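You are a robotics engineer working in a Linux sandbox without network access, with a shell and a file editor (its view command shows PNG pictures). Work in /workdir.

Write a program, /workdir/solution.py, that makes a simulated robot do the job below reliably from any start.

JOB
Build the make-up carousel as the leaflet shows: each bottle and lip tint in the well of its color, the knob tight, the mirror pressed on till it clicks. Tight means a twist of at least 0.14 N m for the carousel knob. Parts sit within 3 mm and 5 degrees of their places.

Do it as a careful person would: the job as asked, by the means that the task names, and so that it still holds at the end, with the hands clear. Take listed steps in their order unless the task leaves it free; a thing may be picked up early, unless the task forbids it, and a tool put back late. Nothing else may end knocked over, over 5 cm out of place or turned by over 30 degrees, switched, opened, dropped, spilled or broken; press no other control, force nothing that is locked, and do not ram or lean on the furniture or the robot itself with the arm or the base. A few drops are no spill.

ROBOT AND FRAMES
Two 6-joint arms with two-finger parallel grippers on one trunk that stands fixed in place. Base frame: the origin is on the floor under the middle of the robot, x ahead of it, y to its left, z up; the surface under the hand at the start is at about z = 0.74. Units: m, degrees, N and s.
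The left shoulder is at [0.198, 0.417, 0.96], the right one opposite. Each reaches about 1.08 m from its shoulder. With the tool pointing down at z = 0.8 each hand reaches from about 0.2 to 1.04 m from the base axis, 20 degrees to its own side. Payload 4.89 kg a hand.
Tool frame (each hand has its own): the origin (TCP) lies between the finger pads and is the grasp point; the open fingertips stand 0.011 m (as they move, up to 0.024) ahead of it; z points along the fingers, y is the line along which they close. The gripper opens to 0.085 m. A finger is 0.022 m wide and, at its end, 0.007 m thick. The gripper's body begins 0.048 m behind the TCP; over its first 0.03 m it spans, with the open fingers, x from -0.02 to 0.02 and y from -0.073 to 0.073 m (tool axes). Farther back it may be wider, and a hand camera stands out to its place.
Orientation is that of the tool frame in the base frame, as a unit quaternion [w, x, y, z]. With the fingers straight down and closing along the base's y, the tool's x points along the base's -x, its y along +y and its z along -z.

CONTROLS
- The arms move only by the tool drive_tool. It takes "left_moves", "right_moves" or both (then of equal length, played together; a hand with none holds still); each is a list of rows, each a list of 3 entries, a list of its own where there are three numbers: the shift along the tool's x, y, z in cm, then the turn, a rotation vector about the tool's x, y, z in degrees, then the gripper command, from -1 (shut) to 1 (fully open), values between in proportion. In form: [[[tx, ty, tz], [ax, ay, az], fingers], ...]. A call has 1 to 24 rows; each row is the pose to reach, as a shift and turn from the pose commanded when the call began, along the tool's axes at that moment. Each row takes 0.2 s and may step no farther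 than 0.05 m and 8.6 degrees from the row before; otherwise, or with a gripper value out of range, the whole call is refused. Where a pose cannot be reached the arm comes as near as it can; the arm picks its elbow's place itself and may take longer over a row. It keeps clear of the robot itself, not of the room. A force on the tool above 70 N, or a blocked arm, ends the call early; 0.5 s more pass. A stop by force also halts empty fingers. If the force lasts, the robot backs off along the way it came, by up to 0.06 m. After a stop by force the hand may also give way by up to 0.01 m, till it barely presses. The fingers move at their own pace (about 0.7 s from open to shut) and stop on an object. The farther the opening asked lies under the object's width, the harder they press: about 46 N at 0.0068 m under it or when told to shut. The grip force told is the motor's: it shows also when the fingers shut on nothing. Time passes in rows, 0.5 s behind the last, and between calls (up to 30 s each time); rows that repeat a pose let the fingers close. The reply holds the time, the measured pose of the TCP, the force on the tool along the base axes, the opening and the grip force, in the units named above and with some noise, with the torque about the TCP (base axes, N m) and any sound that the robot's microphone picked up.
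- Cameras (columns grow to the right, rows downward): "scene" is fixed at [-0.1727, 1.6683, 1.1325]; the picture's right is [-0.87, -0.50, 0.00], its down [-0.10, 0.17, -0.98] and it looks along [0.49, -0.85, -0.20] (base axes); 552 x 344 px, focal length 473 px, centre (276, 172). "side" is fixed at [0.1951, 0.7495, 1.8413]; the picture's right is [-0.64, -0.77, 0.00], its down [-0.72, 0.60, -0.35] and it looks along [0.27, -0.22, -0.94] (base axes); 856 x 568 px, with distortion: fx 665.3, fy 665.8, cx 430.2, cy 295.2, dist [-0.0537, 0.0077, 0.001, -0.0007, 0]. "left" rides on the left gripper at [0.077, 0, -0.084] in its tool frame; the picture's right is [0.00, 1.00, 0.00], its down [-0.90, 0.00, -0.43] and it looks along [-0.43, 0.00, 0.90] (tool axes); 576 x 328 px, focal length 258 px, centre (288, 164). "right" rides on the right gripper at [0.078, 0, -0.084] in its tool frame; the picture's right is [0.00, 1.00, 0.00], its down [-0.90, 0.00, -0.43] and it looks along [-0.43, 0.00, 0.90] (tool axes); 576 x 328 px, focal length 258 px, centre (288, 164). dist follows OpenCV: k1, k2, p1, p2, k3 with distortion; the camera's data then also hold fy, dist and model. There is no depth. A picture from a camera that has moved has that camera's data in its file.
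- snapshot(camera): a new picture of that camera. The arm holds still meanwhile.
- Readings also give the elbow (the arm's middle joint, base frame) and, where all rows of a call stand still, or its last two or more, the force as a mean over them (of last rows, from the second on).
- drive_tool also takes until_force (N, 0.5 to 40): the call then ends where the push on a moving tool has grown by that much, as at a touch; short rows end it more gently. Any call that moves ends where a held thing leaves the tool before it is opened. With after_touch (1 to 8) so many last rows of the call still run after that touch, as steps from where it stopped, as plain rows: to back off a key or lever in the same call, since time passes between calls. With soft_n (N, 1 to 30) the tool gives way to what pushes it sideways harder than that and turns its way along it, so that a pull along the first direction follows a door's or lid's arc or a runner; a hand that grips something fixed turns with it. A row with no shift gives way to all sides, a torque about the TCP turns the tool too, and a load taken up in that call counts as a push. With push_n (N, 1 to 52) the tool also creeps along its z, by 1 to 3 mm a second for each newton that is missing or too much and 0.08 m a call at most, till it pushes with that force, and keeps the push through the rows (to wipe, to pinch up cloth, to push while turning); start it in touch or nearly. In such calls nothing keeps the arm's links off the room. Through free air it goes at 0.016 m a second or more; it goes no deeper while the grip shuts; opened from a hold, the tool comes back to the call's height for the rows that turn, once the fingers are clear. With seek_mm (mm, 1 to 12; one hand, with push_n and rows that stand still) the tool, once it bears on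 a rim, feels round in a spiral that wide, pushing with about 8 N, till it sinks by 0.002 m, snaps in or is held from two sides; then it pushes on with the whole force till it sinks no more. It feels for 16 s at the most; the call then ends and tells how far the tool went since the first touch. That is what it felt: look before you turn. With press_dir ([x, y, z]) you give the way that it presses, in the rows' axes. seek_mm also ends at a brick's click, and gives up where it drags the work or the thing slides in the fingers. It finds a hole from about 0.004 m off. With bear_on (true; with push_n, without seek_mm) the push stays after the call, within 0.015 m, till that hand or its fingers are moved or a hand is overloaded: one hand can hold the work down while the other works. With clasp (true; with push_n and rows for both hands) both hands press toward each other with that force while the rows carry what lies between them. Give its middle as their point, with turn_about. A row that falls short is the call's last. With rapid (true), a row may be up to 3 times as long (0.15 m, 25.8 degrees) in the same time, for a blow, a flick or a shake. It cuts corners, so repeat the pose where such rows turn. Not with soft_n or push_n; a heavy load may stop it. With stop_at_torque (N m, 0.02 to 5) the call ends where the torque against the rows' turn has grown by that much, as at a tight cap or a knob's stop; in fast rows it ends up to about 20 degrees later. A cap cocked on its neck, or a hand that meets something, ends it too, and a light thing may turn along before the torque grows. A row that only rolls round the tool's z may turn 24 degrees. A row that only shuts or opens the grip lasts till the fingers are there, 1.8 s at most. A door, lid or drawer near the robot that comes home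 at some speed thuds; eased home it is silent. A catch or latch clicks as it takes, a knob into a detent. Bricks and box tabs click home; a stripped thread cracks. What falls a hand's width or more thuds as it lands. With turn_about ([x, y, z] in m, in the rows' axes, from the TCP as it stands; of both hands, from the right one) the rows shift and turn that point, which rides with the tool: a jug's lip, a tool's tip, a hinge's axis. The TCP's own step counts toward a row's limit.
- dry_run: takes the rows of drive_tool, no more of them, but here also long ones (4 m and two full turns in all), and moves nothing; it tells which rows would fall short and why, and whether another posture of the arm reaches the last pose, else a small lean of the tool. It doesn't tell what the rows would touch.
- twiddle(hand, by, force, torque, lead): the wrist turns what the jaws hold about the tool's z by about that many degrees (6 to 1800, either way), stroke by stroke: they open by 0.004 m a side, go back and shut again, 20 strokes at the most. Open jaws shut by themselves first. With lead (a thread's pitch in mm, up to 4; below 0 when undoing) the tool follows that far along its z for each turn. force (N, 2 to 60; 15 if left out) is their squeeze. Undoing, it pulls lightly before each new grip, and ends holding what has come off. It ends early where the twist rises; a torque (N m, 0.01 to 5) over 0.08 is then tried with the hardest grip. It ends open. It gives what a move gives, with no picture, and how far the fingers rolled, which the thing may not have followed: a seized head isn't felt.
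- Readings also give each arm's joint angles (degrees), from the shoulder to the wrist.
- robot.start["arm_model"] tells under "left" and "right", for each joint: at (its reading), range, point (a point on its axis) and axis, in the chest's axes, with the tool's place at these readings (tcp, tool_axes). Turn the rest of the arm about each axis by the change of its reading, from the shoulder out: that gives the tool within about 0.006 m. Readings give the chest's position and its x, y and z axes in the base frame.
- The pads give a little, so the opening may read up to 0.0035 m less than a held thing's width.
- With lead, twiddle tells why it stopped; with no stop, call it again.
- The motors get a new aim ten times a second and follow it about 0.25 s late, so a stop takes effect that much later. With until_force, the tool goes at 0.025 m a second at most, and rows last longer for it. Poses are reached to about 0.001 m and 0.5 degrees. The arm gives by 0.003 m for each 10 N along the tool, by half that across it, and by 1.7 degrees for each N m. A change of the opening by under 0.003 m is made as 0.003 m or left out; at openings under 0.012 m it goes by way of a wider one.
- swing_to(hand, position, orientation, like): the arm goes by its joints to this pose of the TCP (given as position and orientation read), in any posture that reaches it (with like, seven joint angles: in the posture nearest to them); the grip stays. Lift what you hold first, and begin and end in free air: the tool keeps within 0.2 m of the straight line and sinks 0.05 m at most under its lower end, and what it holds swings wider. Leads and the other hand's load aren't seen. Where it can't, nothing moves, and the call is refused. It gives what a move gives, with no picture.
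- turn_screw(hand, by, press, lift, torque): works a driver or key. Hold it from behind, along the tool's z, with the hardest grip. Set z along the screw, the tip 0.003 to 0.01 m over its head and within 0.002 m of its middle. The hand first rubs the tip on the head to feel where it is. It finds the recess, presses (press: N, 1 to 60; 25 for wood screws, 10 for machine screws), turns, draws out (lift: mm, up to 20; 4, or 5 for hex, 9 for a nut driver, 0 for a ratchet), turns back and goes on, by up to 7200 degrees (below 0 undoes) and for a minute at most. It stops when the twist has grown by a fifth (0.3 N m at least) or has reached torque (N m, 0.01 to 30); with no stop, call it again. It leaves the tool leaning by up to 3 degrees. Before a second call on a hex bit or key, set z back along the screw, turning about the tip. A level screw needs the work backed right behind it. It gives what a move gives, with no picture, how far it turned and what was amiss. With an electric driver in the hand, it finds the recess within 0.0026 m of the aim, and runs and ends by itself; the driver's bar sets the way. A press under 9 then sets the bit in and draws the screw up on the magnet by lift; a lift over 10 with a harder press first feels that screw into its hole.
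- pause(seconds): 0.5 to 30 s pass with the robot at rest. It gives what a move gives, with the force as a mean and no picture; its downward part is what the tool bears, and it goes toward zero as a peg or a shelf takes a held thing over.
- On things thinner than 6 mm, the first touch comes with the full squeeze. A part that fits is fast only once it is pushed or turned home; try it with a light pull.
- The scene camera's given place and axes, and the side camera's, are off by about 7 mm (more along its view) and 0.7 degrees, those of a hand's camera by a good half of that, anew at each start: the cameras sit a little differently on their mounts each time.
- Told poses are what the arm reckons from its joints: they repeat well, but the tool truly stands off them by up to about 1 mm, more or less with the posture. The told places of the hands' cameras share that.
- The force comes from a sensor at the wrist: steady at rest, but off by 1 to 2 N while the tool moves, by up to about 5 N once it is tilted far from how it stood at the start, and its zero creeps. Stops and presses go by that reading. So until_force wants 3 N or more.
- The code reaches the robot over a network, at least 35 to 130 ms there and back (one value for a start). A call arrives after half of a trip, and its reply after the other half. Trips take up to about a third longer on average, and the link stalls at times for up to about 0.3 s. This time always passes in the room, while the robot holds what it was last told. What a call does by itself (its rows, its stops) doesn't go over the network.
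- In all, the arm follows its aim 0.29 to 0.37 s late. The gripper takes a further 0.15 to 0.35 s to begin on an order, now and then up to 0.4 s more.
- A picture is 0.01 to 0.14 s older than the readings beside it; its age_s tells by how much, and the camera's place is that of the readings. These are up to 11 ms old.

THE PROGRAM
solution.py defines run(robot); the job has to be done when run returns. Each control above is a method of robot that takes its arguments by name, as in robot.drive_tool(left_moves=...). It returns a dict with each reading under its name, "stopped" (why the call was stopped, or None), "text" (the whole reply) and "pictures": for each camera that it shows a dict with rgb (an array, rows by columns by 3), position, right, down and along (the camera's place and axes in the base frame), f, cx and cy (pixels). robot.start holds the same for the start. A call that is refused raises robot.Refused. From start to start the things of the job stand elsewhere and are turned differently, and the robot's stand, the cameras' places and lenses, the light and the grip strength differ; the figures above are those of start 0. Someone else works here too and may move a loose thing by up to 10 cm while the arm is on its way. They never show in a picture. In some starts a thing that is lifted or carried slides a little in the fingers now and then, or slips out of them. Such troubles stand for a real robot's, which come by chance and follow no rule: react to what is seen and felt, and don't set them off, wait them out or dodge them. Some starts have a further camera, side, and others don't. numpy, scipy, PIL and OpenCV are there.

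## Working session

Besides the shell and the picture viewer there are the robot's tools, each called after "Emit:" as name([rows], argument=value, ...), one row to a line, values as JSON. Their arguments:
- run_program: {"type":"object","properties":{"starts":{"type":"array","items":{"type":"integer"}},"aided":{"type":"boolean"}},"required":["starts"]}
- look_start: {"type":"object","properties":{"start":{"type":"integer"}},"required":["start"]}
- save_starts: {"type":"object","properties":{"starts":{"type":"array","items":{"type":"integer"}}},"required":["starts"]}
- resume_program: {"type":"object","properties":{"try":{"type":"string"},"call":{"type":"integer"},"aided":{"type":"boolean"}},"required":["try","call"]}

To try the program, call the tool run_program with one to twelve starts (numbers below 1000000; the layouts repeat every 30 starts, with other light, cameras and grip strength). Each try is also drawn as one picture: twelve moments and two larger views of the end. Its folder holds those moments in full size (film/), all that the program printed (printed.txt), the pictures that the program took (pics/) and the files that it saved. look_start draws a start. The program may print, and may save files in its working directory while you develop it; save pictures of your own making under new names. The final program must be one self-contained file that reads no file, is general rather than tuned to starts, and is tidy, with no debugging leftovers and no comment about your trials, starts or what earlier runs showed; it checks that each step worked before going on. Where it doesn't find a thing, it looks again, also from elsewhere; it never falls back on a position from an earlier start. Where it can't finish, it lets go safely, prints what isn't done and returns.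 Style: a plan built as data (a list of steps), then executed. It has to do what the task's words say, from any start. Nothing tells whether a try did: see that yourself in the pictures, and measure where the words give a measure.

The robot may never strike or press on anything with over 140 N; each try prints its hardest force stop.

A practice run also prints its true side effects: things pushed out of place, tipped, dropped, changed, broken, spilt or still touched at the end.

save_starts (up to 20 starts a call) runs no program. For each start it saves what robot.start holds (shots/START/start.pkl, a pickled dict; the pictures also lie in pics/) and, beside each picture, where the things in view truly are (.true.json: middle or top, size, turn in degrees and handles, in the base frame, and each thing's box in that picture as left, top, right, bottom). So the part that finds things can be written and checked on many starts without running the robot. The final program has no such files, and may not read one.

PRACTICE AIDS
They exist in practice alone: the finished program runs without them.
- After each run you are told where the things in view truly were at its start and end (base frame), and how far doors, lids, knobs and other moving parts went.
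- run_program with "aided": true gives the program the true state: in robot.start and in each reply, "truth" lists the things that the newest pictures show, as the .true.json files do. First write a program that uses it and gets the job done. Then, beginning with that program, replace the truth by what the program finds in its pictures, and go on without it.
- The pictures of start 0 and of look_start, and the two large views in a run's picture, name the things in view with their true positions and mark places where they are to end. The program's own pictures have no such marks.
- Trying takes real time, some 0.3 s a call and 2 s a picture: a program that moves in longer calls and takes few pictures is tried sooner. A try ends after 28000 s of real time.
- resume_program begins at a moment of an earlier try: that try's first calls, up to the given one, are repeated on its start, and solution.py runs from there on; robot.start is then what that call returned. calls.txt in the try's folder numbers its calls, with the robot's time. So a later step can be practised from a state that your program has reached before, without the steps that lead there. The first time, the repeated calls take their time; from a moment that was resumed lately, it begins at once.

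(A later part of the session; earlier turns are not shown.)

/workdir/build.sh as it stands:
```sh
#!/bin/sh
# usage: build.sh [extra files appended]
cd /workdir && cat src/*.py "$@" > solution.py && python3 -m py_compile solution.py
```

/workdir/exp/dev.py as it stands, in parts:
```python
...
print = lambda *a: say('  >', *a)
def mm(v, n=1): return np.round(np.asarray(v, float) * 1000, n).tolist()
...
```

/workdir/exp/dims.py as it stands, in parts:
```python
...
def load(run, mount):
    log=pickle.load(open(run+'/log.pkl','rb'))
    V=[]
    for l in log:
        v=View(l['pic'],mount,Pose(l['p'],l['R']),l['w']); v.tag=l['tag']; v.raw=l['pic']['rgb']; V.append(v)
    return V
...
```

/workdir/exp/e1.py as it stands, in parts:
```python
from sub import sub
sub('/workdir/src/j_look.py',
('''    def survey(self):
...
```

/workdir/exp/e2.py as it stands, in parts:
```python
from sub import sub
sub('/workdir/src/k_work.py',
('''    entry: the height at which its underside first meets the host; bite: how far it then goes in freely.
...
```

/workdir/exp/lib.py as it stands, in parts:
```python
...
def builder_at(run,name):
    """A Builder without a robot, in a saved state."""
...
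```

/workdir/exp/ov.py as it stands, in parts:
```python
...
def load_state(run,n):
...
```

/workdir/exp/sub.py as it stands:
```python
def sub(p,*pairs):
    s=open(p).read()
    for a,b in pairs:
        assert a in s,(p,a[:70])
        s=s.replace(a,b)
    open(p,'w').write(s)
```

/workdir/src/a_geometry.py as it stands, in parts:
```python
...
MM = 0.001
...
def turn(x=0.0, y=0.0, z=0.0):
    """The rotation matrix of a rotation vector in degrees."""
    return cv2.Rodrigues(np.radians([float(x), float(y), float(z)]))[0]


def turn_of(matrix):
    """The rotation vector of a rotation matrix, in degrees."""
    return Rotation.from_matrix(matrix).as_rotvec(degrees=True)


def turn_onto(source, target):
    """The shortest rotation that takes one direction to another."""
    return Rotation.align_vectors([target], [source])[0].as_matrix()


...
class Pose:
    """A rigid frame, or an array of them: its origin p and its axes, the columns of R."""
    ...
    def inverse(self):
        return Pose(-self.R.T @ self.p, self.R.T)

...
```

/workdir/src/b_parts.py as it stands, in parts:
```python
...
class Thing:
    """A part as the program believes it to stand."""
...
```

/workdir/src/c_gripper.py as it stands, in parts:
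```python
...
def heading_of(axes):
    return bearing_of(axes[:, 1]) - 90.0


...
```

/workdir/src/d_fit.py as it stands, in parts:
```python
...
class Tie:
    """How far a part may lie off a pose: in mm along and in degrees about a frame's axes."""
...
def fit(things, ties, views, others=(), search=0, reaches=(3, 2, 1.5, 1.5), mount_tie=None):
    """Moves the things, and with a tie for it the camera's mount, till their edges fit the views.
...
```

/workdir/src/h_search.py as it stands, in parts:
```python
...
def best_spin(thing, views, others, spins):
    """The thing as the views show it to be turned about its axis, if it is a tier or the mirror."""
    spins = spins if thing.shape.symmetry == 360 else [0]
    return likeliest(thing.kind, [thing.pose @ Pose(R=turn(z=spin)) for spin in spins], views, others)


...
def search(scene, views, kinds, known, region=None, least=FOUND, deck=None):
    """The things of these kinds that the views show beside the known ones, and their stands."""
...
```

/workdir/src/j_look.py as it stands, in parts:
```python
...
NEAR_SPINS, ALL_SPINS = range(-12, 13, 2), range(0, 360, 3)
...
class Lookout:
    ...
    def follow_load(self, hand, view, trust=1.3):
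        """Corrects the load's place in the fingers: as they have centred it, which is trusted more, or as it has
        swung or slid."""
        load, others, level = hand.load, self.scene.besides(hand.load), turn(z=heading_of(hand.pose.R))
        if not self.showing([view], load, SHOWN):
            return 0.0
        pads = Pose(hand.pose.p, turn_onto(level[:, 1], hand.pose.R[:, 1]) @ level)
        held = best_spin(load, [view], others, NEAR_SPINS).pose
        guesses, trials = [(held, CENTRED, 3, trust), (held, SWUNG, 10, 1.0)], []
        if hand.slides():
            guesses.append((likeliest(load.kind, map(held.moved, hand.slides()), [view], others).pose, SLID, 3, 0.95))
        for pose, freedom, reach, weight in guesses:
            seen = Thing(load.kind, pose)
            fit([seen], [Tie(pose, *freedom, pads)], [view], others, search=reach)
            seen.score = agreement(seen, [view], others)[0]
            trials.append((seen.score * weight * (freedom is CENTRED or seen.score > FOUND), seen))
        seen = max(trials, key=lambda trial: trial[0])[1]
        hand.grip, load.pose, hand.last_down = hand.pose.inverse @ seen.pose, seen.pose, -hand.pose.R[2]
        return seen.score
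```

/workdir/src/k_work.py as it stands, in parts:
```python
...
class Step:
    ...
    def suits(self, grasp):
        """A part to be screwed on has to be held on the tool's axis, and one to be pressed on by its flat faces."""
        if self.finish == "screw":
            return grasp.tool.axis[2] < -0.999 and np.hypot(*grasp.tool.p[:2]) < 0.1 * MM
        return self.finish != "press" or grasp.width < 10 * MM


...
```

```bash
cd /workdir && python3 - <<'E'
import re,glob,json
rows=[]
for f in sorted(glob.glob('runs/04[26]_start*/log.txt')+glob.glob('runs/036_start*/log.txt')):
    cur=None
    for l in open(f):
        if l.startswith('  take'):
            cur=dict(run=f.split('/')[1],yaw=0,y=0,n=0,first=None,lean=l.split('lean')[1].split()[0]) if ' divider ' in l else None
            if cur: rows.append(cur)
        elif cur and l.startswith('  load p') and cur['first'] is None:
            a=re.findall(r'\[[^\]]*\]',l); cur['yaw']+=json.loads(a[1])[2]; cur['y']+=json.loads(a[0])[1]
        elif cur and '> lower' in l:
            h=float(re.search(r'h=(\S+)',l)[1])
            if h<13 and cur['first'] is None: cur['first']=h
        elif cur and '> gauge' in l: cur['n']+=1
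import numpy as np
r=[x for x in rows if x['first'] is not None]
print(len(r),'yaw sd',np.std([x['yaw'] for x in r]),'mean',np.mean([x['yaw'] for x in r]),'y sd',np.std([x['y'] for x in r]))
for x in r:
    if x['n'] or abs(x['yaw'])>0.75: print(x['run'],'yaw %.1f y %.2f gauges %d first %.1f lean %s'%(x['yaw'],x['y'],x['n'],x['first'],x['lean']))
E
sed -n '/^class Tie/,$p' src/d_fit.py
```

```text
41 yaw sd 0.3988382892397771 mean -0.04634146341463415 y sd 0.18581268353127722
046_start130 yaw 0.8 y -0.28 gauges 0 first -0.7 lean 8
046_start130 yaw -1.2 y 0.50 gauges 15 first 7.4 lean 7
046_start130 yaw -1.1 y 0.46 gauges 1 first 7.5 lean 7
046_start131 yaw 0.2 y 0.09 gauges 1 first -0.8 lean 8
046_start137 yaw -0.8 y 0.12 gauges 0 first -0.9 lean 7
class Tie:
    """How far a part may lie off a pose: in mm along and in degrees about a frame's axes."""

    def __init__(self, pose, shifts, turns, frame=None):
        frame = frame or Pose(pose.p)
        lever = np.cross(np.eye(3), frame.p - pose.p).T * np.pi / 180
        change = np.block([[frame.R.T, frame.R.T @ lever], [np.zeros((3, 3)), frame.R.T]])
        change /= np.append(np.multiply(shifts, MM), turns)[:, None]
        self.pose, self.stiffness = Pose(pose.p, pose.R), change.T @ change

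    def pull(self, pose):
        return self.stiffness @ np.append(self.pose.p - pose.p, turn_of(self.pose.R @ pose.R.T))


def fit(things, ties, views, others=(), search=0, reaches=(3, 2, 1.5, 1.5), mount_tie=None):
    """Moves the things, and with a tie for it the camera's mount, till their edges fit the views.

    With search, two rounds first look that many pixels around for each outline as a whole.
    """
    device, size = views[0].device, 6 * len(things) + 6
    for wide, reach in [(search, 2.5), (search // 2, 2.5)][:2 * bool(search)] + [(0, r) for r in reaches]:
        normal, right = np.zeros((size, size)), np.zeros(size)
        for index, (thing, tie) in enumerate(zip(things, ties)):
            own = np.arange(6) + 6 * index
            both = np.append(own, np.arange(size - 6, size))
            normal[np.ix_(own, own)] += tie.stiffness
            right[own] += tie.pull(thing.pose)
            around = [other.placed for other in [*things, *others] if other is not thing]
            for view in views:
                edges = outline(view, thing, around)
                if len(edges.points) < 10 or (wide and edges.share < 0.5):
                    continue
                shift = best_shift(view, edges, wide) if wide else np.zeros(2)
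                offset, weight, *slopes = edge_equations(view, thing.pose, edges, reach, shift)
                slopes = np.hstack(slopes)
                normal[np.ix_(both, both)] += slopes.T @ (slopes * weight[:, None])
                right[both] += slopes.T @ (weight * offset)
        if mount_tie:
            normal[-6:, -6:] += mount_tie.stiffness
            right[-6:] += mount_tie.pull(device.error)
            steps = np.linalg.solve(normal, right).reshape(-1, 6)
            device.error = device.error @ Pose(steps[-1, :3], turn(*steps[-1, 3:]))
        else:
            steps = np.linalg.solve(normal[:-6, :-6], right[:-6]).reshape(-1, 6)
        for thing, step in zip(things, steps):
            thing.pose = Pose(thing.pose.p + step[:3], turn(*step[3:]) @ thing.pose.R)
```

```bash
cd /workdir/exp && export OMP_NUM_THREADS=1 OPENBLAS_NUM_THREADS=1 && cat > dv.py <<'E'
from ov import *
import re
for d in sorted(glob.glob('/workdir/runs/046_*')):
    run=d.split('/')[-1]; cur=None; out=[]
    for l in open(d+'/log.txt'):
        if l.startswith('  take'):
            cur=[] if ' divider ' in l else None
            if cur is not None: out.append(cur)
        elif cur is not None and l.startswith('  load p') and len(cur)<3: cur.append(int(re.search(r'p(\d+)',l)[1]))
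    s=''
    for pics in out:
        g0=None; ys=[]
        for n in pics:
            v,T,S=load_state(run,n)
            if g0 is None: g0=Pose(*S['hands'][S['side']=='right'][5])
            pose=Pose(*S['hands'][S['side']=='right'][6]); load=v.load; others=[t for t in T if t is not load]
            level=turn(z=heading_of(pose.R)); pads=Pose(pose.p,turn_onto(level[:,1],pose.R[:,1])@level)
            seen=Thing('divider',pose@g0)
            fit([seen],[Tie(seen.pose,(0.1,1,0.2),(0.1,0.1,0.02),pads)],[v],others,search=3)
            ys.append('%.2f'%((pose.inverse@seen.pose).p[1]*1e3-g0.p[1]*1e3))
        s+=' | '+' '.join(ys)
    print(run[-3:],s)
E
python3 dv.py; python3 ov.py 046_start130 "[69,70]" 2 4 "228,60,348,220"
```

```text
130  | -0.12 -0.05 0.05 | -0.05 0.19 -0.03 | -0.04 -0.19 -0.05 | -0.05 -0.20 -0.06 | -0.03 -0.02 -0.07
131  | 0.12 -0.04 0.09 | 0.04 -0.00 0.00 | 0.31 0.34 -0.25 | 0.37 0.23 0.17
132  | 0.10 -0.13 0.17 | 0.12 0.00 -0.00 | 0.18 -0.11 0.19 | -0.00 -0.14 -0.16
133  |  | 0.23 -0.15 0.13 | 0.16 -0.00 -0.00 | 0.08 0.06 0.07 | 0.20 -0.07 0.15
134  | 0.18 -0.14 -0.02 | 0.14 -0.07 0.04 | 0.09 -0.00 0.17 | 0.08 0.03 0.03
135  | -0.06 -0.05 -0.11 | -0.00 -0.12 -0.14 | 0.06 -0.00 -0.00 | -0.03 -0.33 -0.17
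136  | -0.15 -0.09 -0.09 | -0.15 -0.12 0.13 | -0.10 -0.12 -0.02 | -0.12 -0.09 -0.25
137  | -0.08 -0.11 -0.07 | -0.18 0.00 0.00 | -0.12 0.18 0.23 | -0.09 -0.06 0.01
138  | -0.00 0.12 0.02 | -0.01 0.28 0.23 | -0.07 0.12 0.23 | 0.01 0.10 0.12
139  | 0.06 -0.12 0.06 | 0.10 -0.03 0.01 | 0.05 0.16 0.03 | 0.09 -0.01 0.03
```

View /workdir/pics/a.png

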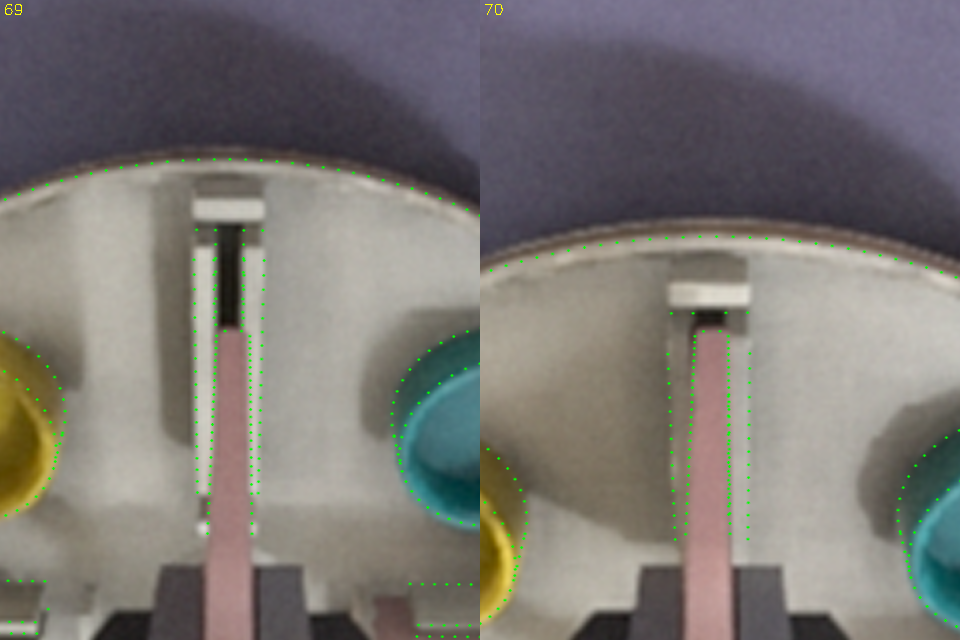

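```bash
cd /workdir/exp && python3 - <<'E'
from sub import sub
sub('/workdir/src/j_look.py',
('''        swung or slid."""''','''        swung or slid. One that is held by its faces stays flat against the pads."""'''),
('''        held = best_spin(load, [view], others, NEAR_SPINS).pose
''','''        skew = 1.0 if hand.opening > THIN else 0.01
        held = best_spin(load, [view], others, np.multiply(NEAR_SPINS, skew)).pose
'''),
('''            fit([seen], [Tie(pose, *freedom, pads)], [view], others, search=reach)
''','''            tie = Tie(pose, freedom[0], np.multiply(freedom[1], (skew, 1, skew)), pads)
            fit([seen], [tie], [view], others, search=reach)
'''))
sub('/workdir/src/k_work.py',('grasp.width < 10 * MM','grasp.width < THIN'))
E
cat ../src/c_gripper.py | head -40; cat ../src/i_grasp.py
```

```text
# ---------------------------------------------------------------------------
# The gripper's shape and the arm's kinematics
# ---------------------------------------------------------------------------

FULL_OPENING = 0.085
CAMERA_ON_TOOL = Pose([0.077, 0.0, -0.084],
                      np.array([[0, 1, 0], unit([-0.903, 0, -0.43]), unit([-0.43, 0, 0.903])]).T)


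def tool_axes(heading, lean=0.0):
    """Fingers down, the camera looking toward heading; lean tips the fingers that way too."""
    return turn(z=heading) @ np.diag([-1.0, 1.0, -1.0]) @ turn(y=-lean)


def heading_of(axes):
    return bearing_of(axes[:, 1]) - 90.0


def tip_reach(opening):
    """How far the fingertips stand ahead of the TCP."""
    return float(np.sqrt(0.057 ** 2 - (opening / 2 - 0.0055) ** 2)) - 0.033


def link(start, end, width, thickness):
    """A bar between two points (y, z) of the plane in which the fingers move."""
    along = np.subtract(end, start)
    frame = Pose(np.array([0, *start]) * MM, turn(x=-np.degrees(np.arctan2(*along))))
    return box((-width / 2, width / 2), (-thickness / 2, thickness / 2),
               (-3, np.linalg.norm(along) + 3), frame=frame)


def finger_pads(opening):
    face, tip = opening / 2 / MM, tip_reach(opening) / MM
    return [box((-11, 11), (side * face, side * (face + 7)), (tip - 37.5, tip))
            for side in (-1, 1)]


def gripper_pieces(opening):
    face, tip = opening / 2 / MM, tip_reach(opening) / MM
    elbow = 56 + 0.25 * face, -63 - 0.55 * face
# ---------------------------------------------------------------------------
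# Choosing how to take a part so that it can also be put in its place
# ---------------------------------------------------------------------------

ALL_ROUND = range(0, 360, 15)
HOVER = 0.06
LEAST_ROOM, AMPLE_ROOM = 1.2 * MM, 8 * MM
# The gap beside each open finger, and what it costs.
GAPS = {6 * MM: 0.0, 3 * MM: 4.0}
SIGHT_LINE = Solids((Pose(CAMERA_ON_TOOL.p, turn_onto(UP, -CAMERA_ON_TOOL.p)), [cylinder(1, 0, 75)]))


@dataclass(frozen=True)
class Hold:
    """Where the pads may press on a part: the line of contact in its frame and its width there (mm).

    twist turns the hold about that line, in degrees.
    """
    width: float
    start: tuple
    end: tuple
    headings: tuple = ALL_ROUND
    cost: float = 0.0
    twist: float = 0.0


def band(width, low, high, headings=ALL_ROUND, cost=0.0):
    return Hold(width, (0, 0, low), (0, 0, high), headings, cost)


def across(width, half_thickness, level, cost=0.0, twist=0.0):
    """A hold on two opposite edges of a plate."""
    return Hold(width, (0, -half_thickness, level), (0, half_thickness, level), (90, 270), cost, twist)


HOLDS = {
    "bearing": [band(47.6, 0, 8.6)],
    "large tier": [band(25.2, 14, 33.6)],
    "divider": [band(4, 20, 50, (0, 180)), band(56, 15, 40, (90, 270), 35.0), across(56, 2, 36, 45.0)],
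    "spacer": [band(25.4, 14, 45.9)],
    "small tier": [band(25.6, 14, 37.7)],
    "washer": [band(25.6, -2, 1.5), band(25.6, 0.5, 4, cost=40.0)],
    "knob": [band(29.8, 0, 15.7)],
    "mirror": [band(7, 28, 62, (0, 180)), band(21.4, 0, 12.2, (90, 270), 30.0),
               *[across(2 * MIRROR_RADIUS, 2.5, MIRROR_CENTRE, 0.5 * abs(twist), twist) for twist in range(-60, 61, 20)]],
    **{f"{colour} bottle": [band(15.7, 35, 61.3)] for colour in BOTTLES},
    **{f"{colour} tint": [band(18, 30, 65.4)] for colour in TINTS},
}


@dataclass(frozen=True, eq=False)
class Grasp:
    """A way to hold a part: the tool's pose in the part's frame."""
    tool: Pose
    width: float
    cost: float


@functools.cache
def grasps_of(hold):
    """The grasps of a hold at heading zero; the less of the pads bears, the more one costs."""
    line = np.linspace(hold.start, hold.end, 40) * MM
    length, tip = math.dist(hold.start, hold.end), tip_reach(hold.width * MM)
    anchors = np.linspace(hold.start, hold.end, int(length / 3.5) + 2) * MM
    back = Pose(R=turn(z=-hold.headings[0]))
    back = back @ Pose().turned(turn(*unit(line[-1] - line[0]) * hold.twist), line[0])
    grasps = []
    slants = [(lean, bite) for lean in np.arange(-135, 136, 7.5)
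              for bite in ((0, 1.2, 2.5) if length < 6 else (0,) if abs(lean) < 55 else (0, 5))]
    for (lean, bite), aside, anchor in itertools.product(slants, (0, -4.5, 4.5, -8.5, 8.5), anchors):
        tool = Pose(anchor, tool_axes(hold.headings[0], lean)) @ Pose([-aside * MM, 0, bite * MM - tip])
        on_pad = tool.inverse @ line
        margin = np.minimum(11 * MM - np.abs(on_pad[:, 0]), tip - on_pad[:, 2])
        contact = length * np.clip(margin / (2 * MM), 0, 1).mean()
        if contact > 0.45 * min(length, 17.0):
            cost = hold.cost + 35 * max(0.0, 1 - contact / min(length, 24.0)) + 0.25 * abs(aside)
            grasps.append(Grasp(back @ tool, hold.width * MM, cost))
    return grasps


@functools.cache
def gripper_solids(opening):
    return Solids((Pose(), gripper_pieces(opening)))


@functools.cache
def gripper_core(opening):
    """Points well inside the gripper."""
    shrunk = [replace(piece, half=piece.half - 3 * MM) for piece in gripper_pieces(opening)]
    points = np.vstack([surface_points([piece], 0.015) for piece in shrunk])
    return points[points[:, 2] > -0.13]


def both_ways_up(thing):
    over = thing.pose.turned(thing.pose.R @ turn(x=180) @ thing.pose.R.T, thing.middle)
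    return [thing.pose, over][:1 + thing.shape.flips]


@dataclass
class Landing:
    """A pose in which a part may be let go, the height of the way down to it, and what it costs:
    as it is, and turned about the part's axis."""
    pose: Pose
    rise: float
    cost: float = 0.0
    spin_cost: float = 0.0


@dataclass
class Transfer:
    """How a part that stands at source gets to its goal, and how wide the fingers open at either end."""
    hand: Hand
    grasp: Grasp
    source: Pose
    goal: Pose
    opening: float
    release: float
    cost: float


class Access:
    """What it costs to come straight down to a part in one pose, for each grasp of a hold and each heading.

    The costs are rough at first; settle adds what the room round the gripper costs.
    """
    CELL, CELLS = 3 * MM, 160

    def __init__(self, planner, hold, part, rise, wanted):
        self.planner, self.hand, self.scene = planner, planner.hand, planner.hand.scene
        self.part, self.rise, self.width = part, rise, hold.width * MM
        self.cloud = part @ planner.thing.shape.cloud
        sunk = -self.scene.height_over_ground(self.cloud)
        self.sunk = sunk if sunk > -2 * MM else 0.0
        spins = Pose.stack([Pose(R=turn(z=heading)) for heading in hold.headings])
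        self.tools = part @ spins @ Pose.stack([grasp.tool for grasp in grasps_of(hold)])[:, None]
        lean = np.degrees(np.arccos(np.clip(-self.tools.axis[..., 2], -1, 1)))
        self.costs = np.where((lean < 76) & wanted[:, None], 0.06 * lean + 0.002 * lean ** 2, np.inf)
        self.openings = np.zeros(self.costs.shape)
        for cost_of in (self.arm_cost, self.ground_cost, self.skyline_cost):
            places = np.argwhere(np.isfinite(self.costs))
            for first in range(0, len(places), 500):
                some = tuple(places[first:first + 500].T)
                self.costs[some] += cost_of(self.tools[some])

    def arm_cost(self, tools):
        costs = np.maximum(self.hand.effort(tools), self.hand.effort(tools.raised(self.rise)))
        return np.where(self.hand.shuns(tools), np.inf, costs)

    def ground_cost(self, tools):
        corners = tools.raised(self.sunk) @ gripper_solids(self.width).corners
        return np.where((corners[..., 2] - self.scene.ground(corners)).min(1) > 0.4 * MM, 0.0, np.inf)

    def cells(self, points):
        index = np.round((points - self.part.p)[..., :2] / self.CELL).astype(int) + self.CELLS // 2
        return tuple(np.moveaxis(np.clip(index, 0, self.CELLS), -1, 0))

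    def skyline(self):
        """The height of the highest thing over each place round the part."""
        points, heights = np.vstack([self.planner.obstacles, self.cloud]), np.zeros([self.CELLS + 1] * 2)
        np.maximum.at(heights, self.cells(points), points[:, 2])
        return np.pad(heights[1:-1, 1:-1], 1)

    def skyline_cost(self, tools):
        core = tools @ gripper_core(self.width + 2 * min(GAPS))
        return np.where((core[..., 2] > self.skyline[self.cells(core)]).all(1), 0.0, np.inf)

    def settle(self, *index):
        """Makes one cost exact, and tells whether it was rough till now."""
        if self.openings[index]:
            return False
        tool, options = self.tools[index], [(np.inf, FULL_OPENING)]
        if self.scene.is_above_ground(gripper_solids(self.width), tool.raised(self.sunk)):
            for gap, cost in GAPS.items():
                opening = self.width + 2 * gap
                if cost < min(options)[0] and all(
                        clearance(gripper_solids(opening), tool.raised(height), self.cloud, 0.003) > 2 * MM
                        for height in (0.0, 0.01, 0.02)):
                    options.append((cost + self.planner.room_cost(tool, self.width, opening, self.rise), opening))
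        cost, self.openings[index] = min(options)
        self.costs[index] += cost
        return True


class Planner:
    """Plans for one hand and one thing, as if the things in without were gone."""

    def __init__(self, hand, thing, without=()):
        self.hand, self.thing, self.scene = hand, thing, hand.scene
        self.obstacles = self.scene.obstacles([thing, *without])
        self.strays = [other for other in self.scene.loose() if other not in (thing, *without) and other.kind != "foot"]

    def room_cost(self, tool, width, opening, rise):
        solids = gripper_solids(opening)
        hull = tool @ solids.corners
        low, high = hull.min(0) - AMPLE_ROOM, hull.max(0) + AMPLE_ROOM + UP * rise
        near = self.obstacles[((self.obstacles > low) & (self.obstacles < high)).all(1)]
        room = clearance(gripper_solids(width), tool, near, AMPLE_ROOM)
        for height in np.arange(0, min(rise, near[:, 2].max(initial=0.0) - low[2]), 0.008):
            if room >= LEAST_ROOM:
                room = min(room, clearance(solids, tool.raised(height), near, AMPLE_ROOM))
        if room < LEAST_ROOM:
            return np.inf
        return 20 * (1 - room / AMPLE_ROOM) ** 2 + 8 * (clearance(SIGHT_LINE, tool, near, 0.004) < 0.003)

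    def is_clear(self, landing):
        """Whether no loose part stands where this one is to come down."""
        solids = Solids((Pose(), self.thing.shape.pieces))
        return all(clearance(solids, landing.pose.raised(height), other.pose @ other.shape.cloud) > 2 * MM
                   for other in self.strays for height in np.arange(0, 0.05, 0.004)
                   if flat_distance(other.middle, landing.pose.p) < other.shape.extent + self.thing.shape.extent)

    def sources(self):
        return [(hold, Access(self, hold, pose, HOVER, np.ones(len(grasps_of(hold)), bool)))
                for hold in HOLDS[self.thing.kind] for pose in both_ways_up(self.thing)]

    def choices(self, landings, suits):
        """Each grasp that may serve at both ends, behind the least that it can cost."""
        for landing, (hold, start) in itertools.product(filter(self.is_clear, landings), self.sources):
            grasps = grasps_of(hold)
            wanted = np.isfinite(start.costs.min(1)) & [suits(grasp) for grasp in grasps]
            if wanted.any():
                end = Access(self, hold, landing.pose, landing.rise, wanted)
                spin_costs = np.where(np.eye(len(hold.headings)), 0.0, landing.spin_cost) + landing.cost
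                for index in np.flatnonzero(np.isfinite(end.costs.min(1))):
                    extra = spin_costs + grasps[index].cost
                    yield (start.costs[index, :, None] + end.costs[index] + extra).min(), index, hold, start, end, extra

    def transfer(self, landings, suits=lambda grasp: True):
        """The best way to take the thing and let it go at one of the landings, or None."""
        best, limit, checks = None, 1000.0, 0
        for least, index, hold, start, end, extra in sorted(self.choices(landings, suits), key=lambda choice: choice[0]):
            while least < limit and checks < (400 if best else 2000):
                costs = start.costs[index, :, None] + end.costs[index] + extra
                least, (first, last) = costs.min(), np.unravel_index(costs.argmin(), costs.shape)
                if least < limit and (start.settle(index, first) or end.settle(index, last)):
                    checks += 1
                elif least < limit:
                    grasp = replace(grasps_of(hold)[index], tool=start.part.inverse @ start.tools[index, first])
                    best = Transfer(self.hand, grasp, start.part, end.tools[index, last] @ grasp.tool.inverse,
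                                    start.openings[index, first], end.openings[index, last], least)
                    limit = least - 1.0
        return best

    def push(self, pose, opening, rise):
        """The tool's best pose with its fingertips on the middle of the thing's top, or None."""
        top, options = pose @ (UP * self.thing.shape.height), []
        for heading, lean in itertools.product(ALL_ROUND, (0, 20, -20, 38, 46, -46)):
            tool = Pose(top, tool_axes(heading, lean)) @ Pose([-np.sign(lean) * 11 * MM, 0, -tip_reach(opening)])
            cost = 0.2 * abs(lean) + max(self.hand.effort(tool), self.hand.effort(tool.raised(rise)))
            if cost < np.inf and not self.hand.shuns(tool) and self.scene.is_above_ground(gripper_solids(opening), tool):
                options.append((cost + self.room_cost(tool.raised(2 * MM), opening, opening, rise), tool))
        cost, tool = min(options, key=lambda option: option[0], default=(np.inf, None))
        return tool if cost < np.inf else None

    def rests(self):
        """Poses in which the thing can be left on the tray, the most upright first, each with its landings."""
        shape = self.thing.shape
        spots = list(self.scene.free_spots(self.thing, self.hand.arm.base, 2))
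        for stance, spot in itertools.product(shape.stances(), spots):
            if stance.tilt < 1:
                yaws = [0] if HOLDS[self.thing.kind][0].headings == ALL_ROUND else range(0, 180, 30)
                rights_itself = shape.height < 2.2 * shape.radius and not shape.symmetry
                tipped = [Pose(spot, turn(*toward(way) * 25)) for way in range(0, 360, 90) if rights_itself]
                yield ([Landing(Pose(spot, turn(z=yaw)), HOVER) for yaw in yaws]
                       + [Landing(self.scene.on_ground(shape, pose), HOVER, 25.0) for pose in tipped])
            elif stance.tilt > 80:
                for yaw in range(0, 360, 45):
                    yield [Landing(Pose(spot, turn(z=yaw)) @ stance, HOVER)]
```

```bash
cd /workdir/exp && python3 - <<'E'
from sub import sub
sub('/workdir/src/i_grasp.py',('HOVER = 0.06\n','HOVER = 0.06\n# A hold narrower than this is one on flat faces.\nTHIN = 10 * MM\n'))
E
cd /workdir && echo '{"text":120}' > dev.json && ./build.sh exp/dev.py && cd exp && export OMP_NUM_THREADS=1 OPENBLAS_NUM_THREADS=1 && cat > fl.py <<'E'
from ov import *
for run,pics in (('046_start130',(68,69,70)),('046_start130',(272,273,274,275,276)),):
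    g=None
    for n in pics:
        try: b=builder_at(run,'st/%03d'%n)
        except Exception: continue
        v,T,S=load_state(run,n); h=b.hands[S['side']=='right']
        if not h.load: continue
        if g: h.grip=g; h.load.pose=h.pose@g
        v.load=h.load; g0=h.grip; h.last_down=-h.pose.R[2]
        r=b.lookout.follow_load(h,v); g=h.grip
        print(n,h.load.kind,round(r,2),mm(g.p-g0.p,2),np.round(turn_of(g.R@g0.R.T),2))
E
python3 fl.py
```

```text
68 divider 0.74 [0.02, -0.04, 0.02] [0.   0.01 0.  ]
69 divider 0.78 [-0.01, -0.15, -0.02] [-0. -0. -0.]
70 divider 0.89 [-0.0, 0.14, -0.02] [ 0. -0.  0.]
276 mirror 0.63 [-0.06, 0.41, -0.13] [-0.   -0.02  0.12]
```

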